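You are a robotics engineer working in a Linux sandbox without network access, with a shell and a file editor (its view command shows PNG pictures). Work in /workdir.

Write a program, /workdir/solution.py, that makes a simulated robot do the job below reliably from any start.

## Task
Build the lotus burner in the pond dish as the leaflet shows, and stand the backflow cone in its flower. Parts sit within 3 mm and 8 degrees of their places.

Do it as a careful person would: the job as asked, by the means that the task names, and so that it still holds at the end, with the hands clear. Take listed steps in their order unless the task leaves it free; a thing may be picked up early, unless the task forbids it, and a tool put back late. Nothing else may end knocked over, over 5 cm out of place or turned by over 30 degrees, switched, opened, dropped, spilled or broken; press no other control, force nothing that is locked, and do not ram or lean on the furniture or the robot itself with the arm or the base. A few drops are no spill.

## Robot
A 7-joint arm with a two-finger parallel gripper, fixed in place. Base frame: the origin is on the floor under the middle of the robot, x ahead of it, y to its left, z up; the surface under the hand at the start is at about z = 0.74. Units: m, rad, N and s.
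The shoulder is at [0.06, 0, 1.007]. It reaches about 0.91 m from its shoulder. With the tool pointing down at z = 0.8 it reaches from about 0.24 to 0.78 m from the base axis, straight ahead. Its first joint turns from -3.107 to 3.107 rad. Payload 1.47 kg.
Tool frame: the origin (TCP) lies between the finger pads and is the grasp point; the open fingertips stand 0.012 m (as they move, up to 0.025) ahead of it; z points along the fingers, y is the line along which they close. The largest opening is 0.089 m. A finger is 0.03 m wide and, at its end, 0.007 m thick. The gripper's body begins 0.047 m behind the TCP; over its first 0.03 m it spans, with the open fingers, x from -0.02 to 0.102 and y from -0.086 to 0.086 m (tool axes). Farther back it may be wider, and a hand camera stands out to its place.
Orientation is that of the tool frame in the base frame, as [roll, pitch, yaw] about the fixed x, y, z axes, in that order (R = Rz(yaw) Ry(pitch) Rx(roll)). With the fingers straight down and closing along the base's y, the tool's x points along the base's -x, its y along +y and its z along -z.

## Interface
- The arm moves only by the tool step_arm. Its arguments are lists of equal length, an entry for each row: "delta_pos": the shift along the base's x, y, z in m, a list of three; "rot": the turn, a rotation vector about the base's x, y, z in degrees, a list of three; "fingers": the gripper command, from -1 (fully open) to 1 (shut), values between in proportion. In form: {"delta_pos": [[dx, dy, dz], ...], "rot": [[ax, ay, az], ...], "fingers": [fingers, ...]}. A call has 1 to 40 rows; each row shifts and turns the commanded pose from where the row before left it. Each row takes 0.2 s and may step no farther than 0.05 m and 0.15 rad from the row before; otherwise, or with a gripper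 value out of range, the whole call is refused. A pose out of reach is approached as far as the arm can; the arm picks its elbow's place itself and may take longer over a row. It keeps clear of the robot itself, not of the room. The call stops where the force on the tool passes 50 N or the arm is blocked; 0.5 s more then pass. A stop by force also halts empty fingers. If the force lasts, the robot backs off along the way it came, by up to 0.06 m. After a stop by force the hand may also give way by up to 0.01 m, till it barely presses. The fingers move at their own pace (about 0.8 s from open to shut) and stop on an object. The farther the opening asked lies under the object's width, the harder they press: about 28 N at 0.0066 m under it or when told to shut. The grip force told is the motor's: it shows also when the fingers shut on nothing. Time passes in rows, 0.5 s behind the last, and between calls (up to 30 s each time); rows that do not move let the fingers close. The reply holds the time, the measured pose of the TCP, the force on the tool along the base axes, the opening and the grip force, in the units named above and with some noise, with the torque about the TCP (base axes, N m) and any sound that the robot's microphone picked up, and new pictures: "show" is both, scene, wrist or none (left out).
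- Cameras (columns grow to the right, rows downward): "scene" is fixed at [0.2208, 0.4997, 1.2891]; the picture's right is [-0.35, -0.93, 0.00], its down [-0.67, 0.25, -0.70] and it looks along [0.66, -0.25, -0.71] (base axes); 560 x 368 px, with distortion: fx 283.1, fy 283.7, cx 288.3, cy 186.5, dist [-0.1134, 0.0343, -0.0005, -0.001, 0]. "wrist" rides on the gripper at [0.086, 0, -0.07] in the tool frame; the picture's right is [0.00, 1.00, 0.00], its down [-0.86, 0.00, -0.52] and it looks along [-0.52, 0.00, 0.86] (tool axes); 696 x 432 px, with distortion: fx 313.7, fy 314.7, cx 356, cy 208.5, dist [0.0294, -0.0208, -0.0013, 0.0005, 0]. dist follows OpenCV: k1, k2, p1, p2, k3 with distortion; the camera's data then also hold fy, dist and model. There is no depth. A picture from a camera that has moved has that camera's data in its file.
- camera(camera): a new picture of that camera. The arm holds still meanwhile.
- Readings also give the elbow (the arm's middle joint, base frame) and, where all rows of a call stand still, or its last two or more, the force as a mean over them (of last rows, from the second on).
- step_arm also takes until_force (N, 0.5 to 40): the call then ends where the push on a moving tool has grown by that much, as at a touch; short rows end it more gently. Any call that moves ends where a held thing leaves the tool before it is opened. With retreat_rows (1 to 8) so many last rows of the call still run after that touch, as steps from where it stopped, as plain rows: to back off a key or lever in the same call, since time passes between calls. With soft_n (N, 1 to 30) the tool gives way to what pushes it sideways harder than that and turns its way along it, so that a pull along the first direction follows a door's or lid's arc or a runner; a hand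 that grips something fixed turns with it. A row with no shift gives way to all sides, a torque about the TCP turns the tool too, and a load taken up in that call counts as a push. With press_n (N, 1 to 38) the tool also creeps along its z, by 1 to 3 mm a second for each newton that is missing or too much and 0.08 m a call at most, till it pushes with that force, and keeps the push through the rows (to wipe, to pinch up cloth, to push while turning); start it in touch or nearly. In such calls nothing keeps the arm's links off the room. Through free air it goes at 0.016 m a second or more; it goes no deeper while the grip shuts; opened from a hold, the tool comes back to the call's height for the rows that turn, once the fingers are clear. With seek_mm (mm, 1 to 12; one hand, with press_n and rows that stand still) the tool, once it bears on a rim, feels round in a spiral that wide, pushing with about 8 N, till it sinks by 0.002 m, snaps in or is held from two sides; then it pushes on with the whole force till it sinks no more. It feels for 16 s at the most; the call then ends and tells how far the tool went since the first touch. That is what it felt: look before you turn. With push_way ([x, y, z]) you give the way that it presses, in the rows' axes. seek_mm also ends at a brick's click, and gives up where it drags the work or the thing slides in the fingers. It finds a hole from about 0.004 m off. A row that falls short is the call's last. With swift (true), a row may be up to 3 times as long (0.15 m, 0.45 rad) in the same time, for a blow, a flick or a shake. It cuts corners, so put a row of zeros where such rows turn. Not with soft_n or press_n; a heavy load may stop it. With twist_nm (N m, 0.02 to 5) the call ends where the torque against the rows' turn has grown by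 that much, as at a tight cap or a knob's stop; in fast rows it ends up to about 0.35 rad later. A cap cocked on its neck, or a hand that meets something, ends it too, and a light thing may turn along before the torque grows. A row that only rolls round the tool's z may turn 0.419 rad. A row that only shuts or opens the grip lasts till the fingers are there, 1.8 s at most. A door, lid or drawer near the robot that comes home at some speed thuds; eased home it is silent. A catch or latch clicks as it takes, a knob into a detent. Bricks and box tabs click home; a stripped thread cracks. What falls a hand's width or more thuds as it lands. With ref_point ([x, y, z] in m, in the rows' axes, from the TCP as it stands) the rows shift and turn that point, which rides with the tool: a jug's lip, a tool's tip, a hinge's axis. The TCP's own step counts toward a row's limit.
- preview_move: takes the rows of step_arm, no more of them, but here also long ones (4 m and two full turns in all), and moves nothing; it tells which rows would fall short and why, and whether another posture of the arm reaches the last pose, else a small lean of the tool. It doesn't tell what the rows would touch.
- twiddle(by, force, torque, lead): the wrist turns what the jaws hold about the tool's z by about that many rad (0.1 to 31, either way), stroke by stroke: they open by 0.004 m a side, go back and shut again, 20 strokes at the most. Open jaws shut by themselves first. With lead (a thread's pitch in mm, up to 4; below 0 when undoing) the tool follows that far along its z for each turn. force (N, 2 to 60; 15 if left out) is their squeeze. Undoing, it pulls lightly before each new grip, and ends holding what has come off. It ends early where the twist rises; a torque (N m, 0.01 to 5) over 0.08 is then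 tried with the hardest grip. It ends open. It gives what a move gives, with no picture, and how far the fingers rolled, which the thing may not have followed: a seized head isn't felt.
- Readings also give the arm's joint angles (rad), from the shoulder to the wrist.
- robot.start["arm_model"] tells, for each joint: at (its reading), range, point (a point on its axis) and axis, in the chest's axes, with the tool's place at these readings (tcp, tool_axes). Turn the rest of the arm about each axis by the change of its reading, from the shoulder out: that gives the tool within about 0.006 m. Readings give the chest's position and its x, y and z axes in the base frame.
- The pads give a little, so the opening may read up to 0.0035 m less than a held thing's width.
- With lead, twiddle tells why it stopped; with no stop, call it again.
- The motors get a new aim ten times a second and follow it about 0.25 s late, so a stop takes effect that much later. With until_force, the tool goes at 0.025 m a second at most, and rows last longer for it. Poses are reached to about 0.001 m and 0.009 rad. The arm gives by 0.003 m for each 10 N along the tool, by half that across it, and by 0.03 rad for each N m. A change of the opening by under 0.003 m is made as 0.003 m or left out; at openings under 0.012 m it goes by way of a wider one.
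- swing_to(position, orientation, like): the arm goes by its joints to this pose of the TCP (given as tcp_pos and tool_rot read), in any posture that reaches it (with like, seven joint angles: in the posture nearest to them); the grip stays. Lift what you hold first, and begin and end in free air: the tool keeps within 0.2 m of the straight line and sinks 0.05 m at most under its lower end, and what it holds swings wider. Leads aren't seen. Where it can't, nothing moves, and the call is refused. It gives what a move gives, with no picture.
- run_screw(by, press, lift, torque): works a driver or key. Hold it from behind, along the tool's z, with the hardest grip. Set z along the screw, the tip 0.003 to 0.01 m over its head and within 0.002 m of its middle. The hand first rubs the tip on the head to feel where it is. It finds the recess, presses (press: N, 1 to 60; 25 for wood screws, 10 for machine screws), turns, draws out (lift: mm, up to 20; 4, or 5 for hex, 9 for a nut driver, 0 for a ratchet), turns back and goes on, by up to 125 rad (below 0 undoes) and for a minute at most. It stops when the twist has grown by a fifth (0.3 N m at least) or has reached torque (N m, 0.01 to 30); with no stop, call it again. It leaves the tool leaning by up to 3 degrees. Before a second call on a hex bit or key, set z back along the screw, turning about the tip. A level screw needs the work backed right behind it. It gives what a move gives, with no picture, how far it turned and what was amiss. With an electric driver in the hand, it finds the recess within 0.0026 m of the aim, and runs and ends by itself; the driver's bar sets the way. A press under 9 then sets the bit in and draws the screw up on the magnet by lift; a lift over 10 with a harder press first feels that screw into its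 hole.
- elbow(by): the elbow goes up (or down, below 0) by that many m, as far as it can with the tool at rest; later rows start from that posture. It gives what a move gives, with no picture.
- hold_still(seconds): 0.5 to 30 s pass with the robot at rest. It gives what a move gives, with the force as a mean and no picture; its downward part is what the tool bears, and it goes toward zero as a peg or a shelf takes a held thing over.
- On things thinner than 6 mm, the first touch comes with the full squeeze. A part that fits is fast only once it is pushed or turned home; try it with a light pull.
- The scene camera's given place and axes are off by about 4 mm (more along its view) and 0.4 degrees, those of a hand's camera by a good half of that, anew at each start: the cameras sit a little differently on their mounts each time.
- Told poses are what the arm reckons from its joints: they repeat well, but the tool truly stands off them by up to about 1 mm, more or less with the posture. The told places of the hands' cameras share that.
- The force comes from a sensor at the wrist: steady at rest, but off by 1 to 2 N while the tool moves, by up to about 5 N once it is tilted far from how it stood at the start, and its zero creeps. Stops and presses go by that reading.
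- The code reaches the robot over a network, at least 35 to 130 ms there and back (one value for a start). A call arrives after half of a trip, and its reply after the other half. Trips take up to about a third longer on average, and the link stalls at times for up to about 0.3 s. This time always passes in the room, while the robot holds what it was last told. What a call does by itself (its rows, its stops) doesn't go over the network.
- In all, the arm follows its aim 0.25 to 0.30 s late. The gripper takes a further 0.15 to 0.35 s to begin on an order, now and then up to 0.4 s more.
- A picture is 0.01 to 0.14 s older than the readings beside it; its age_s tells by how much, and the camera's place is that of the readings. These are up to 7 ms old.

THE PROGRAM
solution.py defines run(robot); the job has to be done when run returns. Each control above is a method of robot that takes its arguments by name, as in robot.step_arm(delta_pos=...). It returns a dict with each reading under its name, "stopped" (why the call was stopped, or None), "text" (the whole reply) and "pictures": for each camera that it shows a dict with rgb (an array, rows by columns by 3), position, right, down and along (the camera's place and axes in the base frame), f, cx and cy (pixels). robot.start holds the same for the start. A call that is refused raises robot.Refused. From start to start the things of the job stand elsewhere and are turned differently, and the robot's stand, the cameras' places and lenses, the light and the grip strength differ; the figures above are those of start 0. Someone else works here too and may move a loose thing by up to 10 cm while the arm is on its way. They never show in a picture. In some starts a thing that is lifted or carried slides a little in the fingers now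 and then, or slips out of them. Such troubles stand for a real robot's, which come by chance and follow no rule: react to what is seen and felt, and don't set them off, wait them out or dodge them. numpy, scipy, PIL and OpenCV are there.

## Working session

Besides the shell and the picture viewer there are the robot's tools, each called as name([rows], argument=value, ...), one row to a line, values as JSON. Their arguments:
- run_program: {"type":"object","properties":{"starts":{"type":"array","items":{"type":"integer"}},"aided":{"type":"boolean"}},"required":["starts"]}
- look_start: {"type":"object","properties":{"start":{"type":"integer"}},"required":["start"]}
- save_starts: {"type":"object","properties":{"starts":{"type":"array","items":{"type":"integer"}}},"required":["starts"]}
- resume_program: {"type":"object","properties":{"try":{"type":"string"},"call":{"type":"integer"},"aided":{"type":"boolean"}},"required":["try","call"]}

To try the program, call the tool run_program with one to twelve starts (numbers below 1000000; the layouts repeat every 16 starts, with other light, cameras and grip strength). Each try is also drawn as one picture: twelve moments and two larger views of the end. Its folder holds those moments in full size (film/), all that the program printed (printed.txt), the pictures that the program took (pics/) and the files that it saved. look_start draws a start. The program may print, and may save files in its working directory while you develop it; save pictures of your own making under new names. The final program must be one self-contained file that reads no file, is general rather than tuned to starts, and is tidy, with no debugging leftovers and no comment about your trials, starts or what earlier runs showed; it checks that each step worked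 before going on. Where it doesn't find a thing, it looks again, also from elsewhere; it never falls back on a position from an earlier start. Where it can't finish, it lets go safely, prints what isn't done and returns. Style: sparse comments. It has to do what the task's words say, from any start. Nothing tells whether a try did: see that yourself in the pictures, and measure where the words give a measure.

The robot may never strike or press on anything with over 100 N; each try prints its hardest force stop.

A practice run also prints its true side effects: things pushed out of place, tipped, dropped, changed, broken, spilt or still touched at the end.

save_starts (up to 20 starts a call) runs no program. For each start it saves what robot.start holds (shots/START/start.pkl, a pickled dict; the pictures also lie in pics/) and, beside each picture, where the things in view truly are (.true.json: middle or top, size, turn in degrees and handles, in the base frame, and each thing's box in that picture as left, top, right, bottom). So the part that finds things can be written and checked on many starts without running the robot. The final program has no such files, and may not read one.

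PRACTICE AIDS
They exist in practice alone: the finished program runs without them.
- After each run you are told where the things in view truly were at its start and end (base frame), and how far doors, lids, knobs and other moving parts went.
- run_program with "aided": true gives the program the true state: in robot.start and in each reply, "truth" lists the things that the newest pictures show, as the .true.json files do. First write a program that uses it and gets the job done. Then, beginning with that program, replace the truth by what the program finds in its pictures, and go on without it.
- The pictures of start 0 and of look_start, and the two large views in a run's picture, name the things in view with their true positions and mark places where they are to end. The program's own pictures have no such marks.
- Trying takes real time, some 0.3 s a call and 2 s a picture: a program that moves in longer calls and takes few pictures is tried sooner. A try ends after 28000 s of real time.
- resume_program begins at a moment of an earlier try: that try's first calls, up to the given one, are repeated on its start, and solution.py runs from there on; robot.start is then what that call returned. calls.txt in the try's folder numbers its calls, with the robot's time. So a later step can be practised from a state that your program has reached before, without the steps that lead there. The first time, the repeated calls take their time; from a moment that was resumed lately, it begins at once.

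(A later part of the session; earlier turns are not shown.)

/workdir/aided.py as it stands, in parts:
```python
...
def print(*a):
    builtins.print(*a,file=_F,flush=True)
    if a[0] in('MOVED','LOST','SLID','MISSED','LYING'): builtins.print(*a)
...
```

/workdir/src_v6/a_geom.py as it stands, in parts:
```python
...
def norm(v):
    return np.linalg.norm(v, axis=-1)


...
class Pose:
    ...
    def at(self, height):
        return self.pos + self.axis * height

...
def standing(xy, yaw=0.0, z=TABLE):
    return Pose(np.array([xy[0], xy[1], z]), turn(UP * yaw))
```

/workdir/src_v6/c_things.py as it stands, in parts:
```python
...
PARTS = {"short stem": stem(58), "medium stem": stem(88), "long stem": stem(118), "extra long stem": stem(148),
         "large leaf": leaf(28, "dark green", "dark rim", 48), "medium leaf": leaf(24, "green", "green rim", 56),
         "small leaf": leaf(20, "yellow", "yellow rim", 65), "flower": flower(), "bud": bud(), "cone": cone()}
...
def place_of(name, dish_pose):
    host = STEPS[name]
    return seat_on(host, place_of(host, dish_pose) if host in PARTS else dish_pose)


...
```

run_program(starts=[142,143,144,145,146,147,148,149,150,151,152,153])

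```text
start 142: the program ran to its end; ended at 566 s after 331 calls; force stops 0; side effects: none; picture: runs/023_start142/film.png
truly, at the start (base frame, m): pond dish middle [0.619, 0.218, 0.757], turned -85.0 degrees; short stem middle [0.559, 0.427, 0.775], turned -114.0 degrees; large lotus leaf middle [0.424, 0.173, 0.754], turned -45.0 degrees; medium stem middle [0.613, 0.55, 0.79], turned -114.0 degrees; medium lotus leaf middle [0.675, -0.003, 0.754], turned 5.0 degrees; long stem middle [0.54, 0.385, 0.805], turned -114.0 degrees; small lotus leaf middle [0.578, -0.021, 0.754], turned 103.0 degrees; extra long stem middle [0.595, 0.509, 0.82], turned -114.0 degrees; lotus flower middle [0.62, -0.101, 0.758], turned 37.0 degrees; lotus bud middle [0.563, 0.636, 0.78], turned -177.0 degrees; backflow cone middle [0.726, -0.091, 0.757], turned -72.0 degrees
truly, at the end (base frame, m): pond dish middle [0.619, 0.218, 0.757], turned -85.0 degrees; large lotus leaf middle [0.585, 0.185, 0.818], turned -52.0 degrees; medium lotus leaf middle [0.629, 0.175, 0.848], turned 22.0 degrees; long stem middle [0.66, 0.209, 0.819], turned 1.0 degrees; small lotus leaf middle [0.659, 0.209, 0.878], turned 124.0 degrees; extra long stem middle [0.645, 0.251, 0.834], turned -44.0 degrees; lotus flower middle [0.645, 0.25, 0.912], turned 69.0 degrees; lotus bud middle [0.598, 0.269, 0.8], turned 69.0 degrees; backflow cone middle [0.645, 0.25, 0.933], turned -40.0 degrees; stem rack middle [0.577, 0.468, 0.75], turned -114.0 degrees
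The lotus burner is built and the cone stands in its flower.

start 143: the program ran to its end; ended at 444 s after 260 calls; force stops 0; side effects: none; picture: runs/023_start143/film.png
truly, at the start (base frame, m): pond dish middle [0.585, 0.011, 0.757], turned 88.0 degrees; short stem middle [0.511, 0.209, 0.775], turned -89.0 degrees; large lotus leaf middle [0.416, -0.076, 0.754], turned -111.0 degrees; medium stem middle [0.507, 0.344, 0.79], turned -89.0 degrees; medium lotus leaf middle [0.733, -0.162, 0.754], turned 139.0 degrees; long stem middle [0.512, 0.164, 0.805], turned -89.0 degrees; small lotus leaf middle [0.747, -0.055, 0.754], turned -87.0 degrees; extra long stem middle [0.508, 0.299, 0.82], turned -89.0 degrees; lotus flower middle [0.41, -0.293, 0.758], turned 95.0 degrees; lotus bud middle [0.722, 0.095, 0.78], turned 147.0 degrees; backflow cone middle [0.653, -0.199, 0.757], turned 110.0 degrees; stem rack middle [0.51, 0.254, 0.75], turned -89.0 degrees
truly, at the end (base frame, m): pond dish middle [0.585, 0.011, 0.757], turned 88.0 degrees; large lotus leaf middle [0.621, 0.04, 0.818], turned -95.0 degrees; medium stem middle [0.579, 0.054, 0.804], turned 164.0 degrees; medium lotus leaf middle [0.579, 0.055, 0.848], turned 159.0 degrees; long stem middle [0.545, 0.025, 0.819], turned -76.0 degrees; small lotus leaf middle [0.545, 0.026, 0.878], turned -79.0 degrees; extra long stem middle [0.555, -0.018, 0.834], turned 161.0 degrees; lotus flower middle [0.555, -0.017, 0.912], turned 133.0 degrees; lotus bud middle [0.599, -0.041, 0.8], turned -150.0 degrees; backflow cone middle [0.555, -0.017, 0.933], turned 126.0 degrees; stem rack middle [0.51, 0.254, 0.75], turned -89.0 degrees
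The lotus burner is built and the cone stands in its flower.

start 144: the program ran to its end; ended at 453 s after 276 calls; force stops 0; side effects: none; picture: runs/023_start144/film.png
truly, at the start (base frame, m): pond dish middle [0.53, 0.152, 0.757], turned 91.0 degrees; short stem middle [0.544, 0.402, 0.775], turned -54.0 degrees; large lotus leaf middle [0.402, -0.033, 0.754], turned 168.0 degrees; medium stem middle [0.464, 0.512, 0.79], turned -54.0 degrees; medium lotus leaf middle [0.716, -0.103, 0.754], turned -54.0 degrees; long stem middle [0.57, 0.366, 0.805], turned -54.0 degrees; small lotus leaf middle [0.765, -0.291, 0.754], turned 76.0 degrees; extra long stem middle [0.491, 0.475, 0.82], turned -54.0 degrees; lotus flower middle [0.65, -0.007, 0.758], turned 71.0 degrees; lotus bud middle [0.66, 0.245, 0.78], turned -69.0 degrees; backflow cone middle [0.469, -0.007, 0.757], turned -136.0 degrees
truly, at the end (base frame, m): pond dish middle [0.53, 0.152, 0.757], turned 91.0 degrees; short stem middle [0.566, 0.182, 0.789], turned -134.0 degrees; large lotus leaf middle [0.566, 0.183, 0.818], turned -166.0 degrees; medium stem middle [0.523, 0.195, 0.804], turned -52.0 degrees; medium lotus leaf middle [0.522, 0.194, 0.848], turned -23.0 degrees; long stem middle [0.49, 0.164, 0.819], turned -40.0 degrees; small lotus leaf middle [0.49, 0.164, 0.878], turned 121.0 degrees; extra long stem middle [0.502, 0.121, 0.834], turned -177.0 degrees; lotus flower middle [0.503, 0.121, 0.912], turned 88.0 degrees; lotus bud middle [0.548, 0.1, 0.8], turned -20.0 degrees; backflow cone middle [0.503, 0.121, 0.933], turned -120.0 degrees; stem rack middle [0.517, 0.439, 0.75], turned -54.0 degrees
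The lotus burner is built and the cone stands in its flower.

start 145: the program ran to its end; ended at 505 s after 296 calls; force stops 0; side effects: none; picture: runs/023_start145/film.png
truly, at the start (base frame, m): pond dish middle [0.588, 0.171, 0.757], turned -4.0 degrees; short stem middle [0.572, 0.454, 0.775], turned -109.0 degrees; large lotus leaf middle [0.673, -0.217, 0.754], turned 69.0 degrees; medium stem middle [0.616, 0.582, 0.79], turned -109.0 degrees; medium lotus leaf middle [0.398, 0.018, 0.754], turned -130.0 degrees; long stem middle [0.558, 0.412, 0.805], turned -109.0 degrees; small lotus leaf middle [0.543, -0.003, 0.754], turned 12.0 degrees; extra long stem middle [0.601, 0.539, 0.82], turned -109.0 degrees; lotus flower middle [0.563, -0.119, 0.758], turned -109.0 degrees; lotus bud middle [0.683, 0.43, 0.78], turned -139.0 degrees; backflow cone middle [0.763, -0.127, 0.757], turned 149.0 degrees
truly, at the end (base frame, m): pond dish middle [0.588, 0.171, 0.757], turned -4.0 degrees; short stem middle [0.616, 0.133, 0.789], turned 149.0 degrees; large lotus leaf middle [0.616, 0.133, 0.818], turned 102.0 degrees; medium stem middle [0.631, 0.175, 0.804], turned 132.0 degrees; medium lotus leaf middle [0.631, 0.175, 0.848], turned -115.0 degrees; long stem middle [0.604, 0.21, 0.819], turned 158.0 degrees; small lotus leaf middle [0.603, 0.21, 0.878], turned 33.0 degrees; extra long stem middle [0.56, 0.202, 0.834], turned -147.0 degrees; lotus flower middle [0.559, 0.202, 0.912], turned -74.0 degrees; lotus bud middle [0.535, 0.158, 0.8], turned -155.0 degrees; backflow cone middle [0.559, 0.202, 0.933], turned -178.0 degrees; stem rack middle [0.587, 0.497, 0.75], turned -109.0 degrees
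The lotus burner is built and the cone stands in its flower.

start 146: the program ran to its end; ended at 439 s after 263 calls; force stops 0; side effects: none; picture: runs/023_start146/film.png
truly, at the start (base frame, m): pond dish middle [0.533, -0.01, 0.757], turned 37.0 degrees; short stem middle [0.525, 0.226, 0.775], turned -72.0 degrees; large lotus leaf middle [0.776, -0.072, 0.754], turned -139.0 degrees; medium stem middle [0.482, 0.354, 0.79], turned -72.0 degrees; medium lotus leaf middle [0.544, -0.302, 0.754], turned 152.0 degrees; long stem middle [0.54, 0.183, 0.805], turned -72.0 degrees; small lotus leaf middle [0.761, -0.218, 0.754], turned 13.0 degrees; extra long stem middle [0.497, 0.311, 0.82], turned -72.0 degrees; lotus flower middle [0.662, -0.253, 0.758], turned -65.0 degrees; lotus bud middle [0.664, 0.32, 0.78], turned 115.0 degrees; backflow cone middle [0.569, -0.373, 0.757], turned -16.0 degrees
truly, at the end (base frame, m): pond dish middle [0.533, -0.01, 0.757], turned 37.0 degrees; short stem middle [0.578, -0.02, 0.789], turned -25.0 degrees; large lotus leaf middle [0.578, -0.02, 0.818], turned -136.0 degrees; medium stem middle [0.563, 0.022, 0.804], turned -34.0 degrees; medium lotus leaf middle [0.563, 0.022, 0.848], turned -174.0 degrees; long stem middle [0.519, 0.03, 0.819], turned -105.0 degrees; small lotus leaf middle [0.518, 0.031, 0.878], turned 32.0 degrees; extra long stem middle [0.491, -0.005, 0.834], turned 132.0 degrees; lotus flower middle [0.49, -0.004, 0.912], turned -44.0 degrees; lotus bud middle [0.501, -0.054, 0.8], turned 110.0 degrees; backflow cone middle [0.489, -0.004, 0.933], turned 20.0 degrees; stem rack middle [0.511, 0.268, 0.75], turned -71.0 degrees
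The lotus burner is built and the cone stands in its flower.

start 147: the program ran to its end; ended at 500 s after 304 calls; force stops 0; side effects: none; picture: runs/023_start147/film.png
truly, at the start (base frame, m): pond dish middle [0.589, 0.19, 0.757], turned -147.0 degrees; short stem middle [0.618, 0.423, 0.775], turned -92.0 degrees; large lotus leaf middle [0.522, 0.0, 0.754], turned -18.0 degrees; medium stem middle [0.623, 0.558, 0.79], turned -92.0 degrees; medium lotus leaf middle [0.583, -0.12, 0.754], turned 116.0 degrees; long stem middle [0.616, 0.378, 0.805], turned -92.0 degrees; small lotus leaf middle [0.7, -0.084, 0.754], turned -146.0 degrees; extra long stem middle [0.622, 0.513, 0.82], turned -92.0 degrees; lotus flower middle [0.609, -0.036, 0.758], turned 139.0 degrees; lotus bud middle [0.5, 0.446, 0.78], turned 61.0 degrees; backflow cone middle [0.462, -0.122, 0.757], turned 48.0 degrees
truly, at the end (base frame, m): pond dish middle [0.589, 0.19, 0.757], turned -147.0 degrees; short stem middle [0.544, 0.204, 0.789], turned -1.0 degrees; large lotus leaf middle [0.544, 0.204, 0.818], turned -64.0 degrees; medium stem middle [0.557, 0.161, 0.804], turned 16.0 degrees; medium lotus leaf middle [0.557, 0.161, 0.848], turned 147.0 degrees; long stem middle [0.6, 0.149, 0.819], turned -21.0 degrees; small lotus leaf middle [0.601, 0.149, 0.878], turned -122.0 degrees; extra long stem middle [0.63, 0.182, 0.834], turned -87.0 degrees; lotus flower middle [0.63, 0.183, 0.912], turned 160.0 degrees; lotus bud middle [0.624, 0.232, 0.8], turned -172.0 degrees; backflow cone middle [0.631, 0.183, 0.933], turned 82.0 degrees; stem rack middle [0.62, 0.468, 0.75], turned -92.0 degrees
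The lotus burner is built and the cone stands in its flower.

start 148: the program ran to its end; ended at 521 s after 291 calls; force stops 0; side effects: none; picture: runs/023_start148/film.png
truly, at the start (base frame, m): pond dish middle [0.706, 0.09, 0.757], turned -49.0 degrees; short stem middle [0.693, 0.381, 0.775], turned -90.0 degrees; large lotus leaf middle [0.48, 0.133, 0.754], turned 118.0 degrees; medium stem middle [0.692, 0.516, 0.79], turned -90.0 degrees; medium lotus leaf middle [0.605, -0.152, 0.754], turned -180.0 degrees; long stem middle [0.693, 0.336, 0.805], turned -90.0 degrees; small lotus leaf middle [0.683, -0.3, 0.754], turned 40.0 degrees; extra long stem middle [0.692, 0.471, 0.82], turned -90.0 degrees; lotus flower middle [0.675, -0.142, 0.758], turned 94.0 degrees; lotus bud middle [0.469, 0.525, 0.78], turned 145.0 degrees; backflow cone middle [0.627, -0.203, 0.757], turned -168.0 degrees
truly, at the end (base frame, m): pond dish middle [0.706, 0.09, 0.757], turned -49.0 degrees; large lotus leaf middle [0.698, 0.044, 0.818], turned 104.0 degrees; medium lotus leaf middle [0.74, 0.062, 0.848], turned -148.0 degrees; long stem middle [0.745, 0.106, 0.819], turned 116.0 degrees; small lotus leaf middle [0.744, 0.106, 0.878], turned 74.0 degrees; extra long stem middle [0.708, 0.132, 0.834], turned -160.0 degrees; lotus flower middle [0.708, 0.132, 0.912], turned 118.0 degrees; lotus bud middle [0.66, 0.119, 0.8], turned 43.0 degrees; backflow cone middle [0.707, 0.132, 0.933], turned -137.0 degrees
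The lotus burner is built and the cone stands in its flower.

start 149: the program ran to its end; ended at 524 s after 293 calls; force stops 0; side effects: none; picture: runs/023_start149/film.png
truly, at the start (base frame, m): pond dish middle [0.492, 0.16, 0.757], turned 148.0 degrees; short stem middle [0.59, 0.39, 0.775], turned -91.0 degrees; large lotus leaf middle [0.6, -0.08, 0.754], turned -114.0 degrees; medium stem middle [0.593, 0.525, 0.79], turned -91.0 degrees; medium lotus leaf middle [0.711, -0.066, 0.754], turned 151.0 degrees; long stem middle [0.589, 0.345, 0.805], turned -91.0 degrees; small lotus leaf middle [0.725, -0.149, 0.754], turned -114.0 degrees; extra long stem middle [0.592, 0.48, 0.82], turned -91.0 degrees; lotus flower middle [0.487, -0.145, 0.758], turned 61.0 degrees; lotus bud middle [0.506, 0.47, 0.78], turned 61.0 degrees; backflow cone middle [0.715, 0.074, 0.757], turned 18.0 degrees
truly, at the end (base frame, m): pond dish middle [0.492, 0.16, 0.757], turned 148.0 degrees; short stem middle [0.485, 0.206, 0.789], turned 4.0 degrees; large lotus leaf middle [0.485, 0.207, 0.818], turned -80.0 degrees; medium stem middle [0.452, 0.177, 0.804], turned -82.0 degrees; medium lotus leaf middle [0.452, 0.177, 0.848], turned -179.0 degrees; long stem middle [0.46, 0.133, 0.819], turned -46.0 degrees; small lotus leaf middle [0.46, 0.133, 0.878], turned -83.0 degrees; extra long stem middle [0.502, 0.12, 0.834], turned -148.0 degrees; lotus flower middle [0.502, 0.12, 0.912], turned 94.0 degrees; lotus bud middle [0.544, 0.146, 0.8], turned 121.0 degrees; backflow cone middle [0.503, 0.12, 0.933], turned 26.0 degrees; stem rack middle [0.591, 0.435, 0.75], turned -91.0 degrees
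The lotus burner is built and the cone stands in its flower.

start 150: the program ran to its end; ended at 489 s after 288 calls; force stops 0; side effects: none; picture: runs/023_start150/film.png
truly, at the start (base frame, m): pond dish middle [0.697, 0.059, 0.757], turned -8.0 degrees; short stem middle [0.606, 0.328, 0.775], turned -90.0 degrees; large lotus leaf middle [0.643, -0.234, 0.754], turned 82.0 degrees; medium stem middle [0.606, 0.463, 0.79], turned -90.0 degrees; medium lotus leaf middle [0.514, -0.021, 0.754], turned 134.0 degrees; long stem middle [0.605, 0.283, 0.805], turned -90.0 degrees; small lotus leaf middle [0.515, 0.199, 0.754], turned 101.0 degrees; extra long stem middle [0.606, 0.418, 0.82], turned -90.0 degrees; lotus flower middle [0.409, -0.063, 0.758], turned 180.0 degrees; lotus bud middle [0.462, 0.39, 0.78], turned 175.0 degrees; backflow cone middle [0.714, -0.149, 0.757], turned -172.0 degrees
truly, at the end (base frame, m): pond dish middle [0.697, 0.059, 0.757], turned -8.0 degrees; short stem middle [0.722, 0.019, 0.789], turned -150.0 degrees; large lotus leaf middle [0.721, 0.019, 0.818], turned 105.0 degrees; medium stem middle [0.741, 0.06, 0.804], turned -66.0 degrees; medium lotus leaf middle [0.741, 0.06, 0.848], turned -158.0 degrees; long stem middle [0.716, 0.097, 0.819], turned 85.0 degrees; small lotus leaf middle [0.715, 0.097, 0.878], turned 86.0 degrees; extra long stem middle [0.671, 0.092, 0.834], turned -119.0 degrees; lotus flower middle [0.671, 0.092, 0.912], turned -161.0 degrees; lotus bud middle [0.643, 0.051, 0.8], turned 1.0 degrees; backflow cone middle [0.671, 0.092, 0.933], turned -147.0 degrees; stem rack middle [0.606, 0.373, 0.75], turned -90.0 degrees
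The lotus burner is built and the cone stands in its flower.

start 151: the program ran to its end; ended at 472 s after 273 calls; force stops 0; side effects: none; picture: runs/023_start151/film.png
truly, at the start (base frame, m): pond dish middle [0.527, -0.009, 0.757], turned 136.0 degrees; short stem middle [0.627, 0.246, 0.775], turned -85.0 degrees; large lotus leaf middle [0.517, -0.42, 0.754], turned -159.0 degrees; medium stem middle [0.616, 0.38, 0.79], turned -85.0 degrees; medium lotus leaf middle [0.634, -0.378, 0.754], turned -102.0 degrees; long stem middle [0.63, 0.201, 0.805], turned -85.0 degrees; small lotus leaf middle [0.771, -0.094, 0.754], turned -81.0 degrees; extra long stem middle [0.619, 0.336, 0.82], turned -85.0 degrees; lotus flower middle [0.662, -0.205, 0.758], turned -108.0 degrees; lotus bud middle [0.468, 0.197, 0.78], turned 102.0 degrees; backflow cone middle [0.582, -0.189, 0.757], turned 172.0 degrees
truly, at the end (base frame, m): pond dish middle [0.527, -0.009, 0.757], turned 136.0 degrees; short stem middle [0.531, 0.038, 0.789], turned -148.0 degrees; large lotus leaf middle [0.531, 0.038, 0.818], turned -112.0 degrees; medium stem middle [0.492, 0.016, 0.804], turned 2.0 degrees; medium lotus leaf middle [0.492, 0.016, 0.848], turned -67.0 degrees; long stem middle [0.49, -0.028, 0.819], turned 161.0 degrees; small lotus leaf middle [0.49, -0.028, 0.878], turned -79.0 degrees; extra long stem middle [0.529, -0.05, 0.834], turned -153.0 degrees; lotus flower middle [0.529, -0.05, 0.912], turned -95.0 degrees; lotus bud middle [0.576, -0.033, 0.8], turned 102.0 degrees; backflow cone middle [0.528, -0.05, 0.933], turned -174.0 degrees; stem rack middle [0.622, 0.291, 0.75], turned -86.0 degrees
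The lotus burner is built and the cone stands in its flower.

start 152: the program ran to its end; ended at 505 s after 290 calls; force stops 0; side effects: none; picture: runs/023_start152/film.png
truly, at the start (base frame, m): pond dish middle [0.661, 0.147, 0.757], turned -86.0 degrees; short stem middle [0.587, 0.369, 0.775], turned -105.0 degrees; large lotus leaf middle [0.389, -0.135, 0.754], turned 177.0 degrees; medium stem middle [0.623, 0.499, 0.79], turned -105.0 degrees; medium lotus leaf middle [0.607, -0.289, 0.754], turned 32.0 degrees; long stem middle [0.575, 0.325, 0.805], turned -105.0 degrees; small lotus leaf middle [0.729, -0.003, 0.754], turned 180.0 degrees; extra long stem middle [0.611, 0.456, 0.82], turned -105.0 degrees; lotus flower middle [0.597, -0.112, 0.758], turned 29.0 degrees; lotus bud middle [0.73, 0.292, 0.78], turned 157.0 degrees; backflow cone middle [0.681, 0.018, 0.757], turned -98.0 degrees; stem rack middle [0.599, 0.412, 0.75], turned -105.0 degrees
truly, at the end (base frame, m): pond dish middle [0.661, 0.147, 0.757], turned -86.0 degrees; large lotus leaf middle [0.627, 0.115, 0.818], turned -149.0 degrees; medium stem middle [0.672, 0.105, 0.804], turned -153.0 degrees; medium lotus leaf middle [0.672, 0.106, 0.848], turned 61.0 degrees; small lotus leaf middle [0.703, 0.137, 0.878], turned -168.0 degrees; extra long stem middle [0.688, 0.179, 0.834], turned 66.0 degrees; lotus flower middle [0.688, 0.179, 0.912], turned 59.0 degrees; lotus bud middle [0.641, 0.198, 0.8], turned 167.0 degrees; backflow cone middle [0.688, 0.179, 0.933], turned -128.0 degrees; stem rack middle [0.598, 0.413, 0.75], turned -106.0 degrees; leaflet middle [0.897, 0.379, 0.873], turned -92.0 degrees
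The lotus burner is built and the cone stands in its flower.

start 153: the program ran to its end; ended at 444 s after 264 calls; force stops 0; side effects: none; picture: runs/023_start153/film.png
truly, at the start (base frame, m): pond dish middle [0.549, -0.013, 0.757], turned 53.0 degrees; short stem middle [0.626, 0.219, 0.775], turned -92.0 degrees; large lotus leaf middle [0.715, -0.278, 0.754], turned -175.0 degrees; medium stem middle [0.631, 0.354, 0.79], turned -92.0 degrees; medium lotus leaf middle [0.818, -0.074, 0.754], turned 79.0 degrees; long stem middle [0.625, 0.174, 0.805], turned -92.0 degrees; small lotus leaf middle [0.692, -0.354, 0.754], turned 92.0 degrees; extra long stem middle [0.629, 0.309, 0.82], turned -92.0 degrees; lotus flower middle [0.516, -0.445, 0.758], turned -111.0 degrees; lotus bud middle [0.443, 0.17, 0.78], turned 46.0 degrees; backflow cone middle [0.504, -0.188, 0.757], turned 94.0 degrees
truly, at the end (base frame, m): pond dish middle [0.549, -0.013, 0.757], turned 53.0 degrees; large lotus leaf middle [0.596, -0.011, 0.818], turned -124.0 degrees; medium stem middle [0.569, 0.025, 0.804], turned -107.0 degrees; medium lotus leaf middle [0.57, 0.025, 0.848], turned 84.0 degrees; long stem middle [0.525, 0.021, 0.819], turned -106.0 degrees; small lotus leaf middle [0.525, 0.021, 0.878], turned 132.0 degrees; extra long stem middle [0.508, -0.02, 0.834], turned 135.0 degrees; lotus flower middle [0.507, -0.02, 0.912], turned -69.0 degrees; lotus bud middle [0.53, -0.064, 0.8], turned -47.0 degrees; backflow cone middle [0.508, -0.019, 0.933], turned 115.0 degrees; stem rack middle [0.628, 0.264, 0.75], turned -92.0 degrees
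The lotus burner is built and the cone stands in its flower.
```

```bash
cd /workdir; ls runs/023_start142 runs/023_start142/film; cat > chk.py <<'EOF'
import numpy as np, solution as S
def chk(tag,dish,yaw,P):
    D=S.standing(dish,np.radians(yaw)); o=[]
    for n,p in zip(["large leaf","medium leaf","small leaf","flower","bud","cone"],P):
        o.append(np.linalg.norm(np.array(p)-S.place_of(n,D).at(S.PARTS[n].height/2))*1000)
    print(tag,np.round(o,1))
if __name__=='__main__':
  chk(142,(.619,.218),-85,[(.585,.185,.818),(.629,.175,.848),(.659,.209,.878),(.645,.25,.912),(.598,.269,.8),(.645,.25,.933)])
  chk(143,(.585,.011),88,[(.621,.04,.818),(.579,.055,.848),(.545,.026,.878),(.555,-.017,.912),(.599,-.041,.8),(.555,-.017,.933)])
  chk(144,(.53,.152),91,[(.566,.183,.818),(.522,.194,.848),(.49,.164,.878),(.503,.121,.912),(.548,.1,.8),(.503,.121,.933)])
  chk(145,(.588,.171),-4,[(.616,.133,.818),(.631,.175,.848),(.603,.21,.878),(.559,.202,.912),(.535,.158,.8),(.559,.202,.933)])
  chk(146,(.533,-.01),37,[(.578,-.02,.818),(.563,.022,.848),(.518,.031,.878),(.49,-.004,.912),(.501,-.054,.8),(.489,-.004,.933)])
  chk(147,(.589,.19),-147,[(.544,.204,.818),(.557,.161,.848),(.601,.149,.878),(.63,.183,.912),(.624,.232,.8),(.631,.183,.933)])
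  chk(148,(.706,.09),-49,[(.698,.044,.818),(.74,.062,.848),(.744,.106,.878),(.708,.132,.912),(.66,.119,.8),(.707,.132,.933)])
  chk(149,(.492,.16),148,[(.485,.207,.818),(.452,.177,.848),(.46,.133,.878),(.502,.12,.912),(.544,.146,.8),(.503,.12,.933)])
  chk(150,(.697,.059),-8,[(.721,.019,.818),(.741,.06,.848),(.715,.097,.878),(.671,.092,.912),(.643,.051,.8),(.671,.092,.933)])
  chk(151,(.527,-.009),136,[(.531,.038,.818),(.492,.016,.848),(.49,-.028,.878),(.529,-.05,.912),(.576,-.033,.8),(.528,-.05,.933)])
  chk(152,(.661,.147),-86,[(.627,.115,.818),(.672,.106,.848),(.703,.137,.878),(.688,.179,.912),(.641,.198,.8),(.688,.179,.933)])
  chk(153,(.549,-.013),53,[(.596,-.011,.818),(.57,.025,.848),(.525,.021,.878),(.507,-.02,.912),(.53,-.064,.8),(.508,-.019,.933)])
EOF
python3 chk.py; cat runs/023_start*/printed.txt | sort | uniq -c
```

```text
runs/023_start142:
calls.txt
film
film.png
pics
printed.txt
solution.py

runs/023_start142/film:
00_0s.png
01_28s.png
02_55s.png
03_87s.png
04_111s.png
05_144s.png
06_184s.png
07_231s.png
08_290s.png
09_381s.png
10_472s.png
11_566s.png
142 [0.9 1.2 1.2 0.6 0.9 0.5]
143 [1.2 1.1 0.9 1.  0.7 1. ]
144 [0.8 1.  0.6 1.6 1.2 1.6]
145 [0.8 0.6 0.9 1.1 0.8 1.1]
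146 [1.1 0.7 1.9 1.8 0.5 2.7]
147 [0.6 0.6 1.3 1.  0.6 1.4]
148 [0.8 0.7 1.  0.5 0.6 1.2]
149 [1.  0.6 0.5 0.6 0.8 1. ]
150 [0.9 0.7 0.7 0.4 0.8 0.3]
151 [0.8 1.  0.9 0.9 0.9 0.8]
152 [0.7 1.8 1.3 0.3 0.7 0.2]
153 [0.6 1.  0.7 1.  0.7 0.6]
     12 The lotus burner is built and the cone stands in its flower.
```

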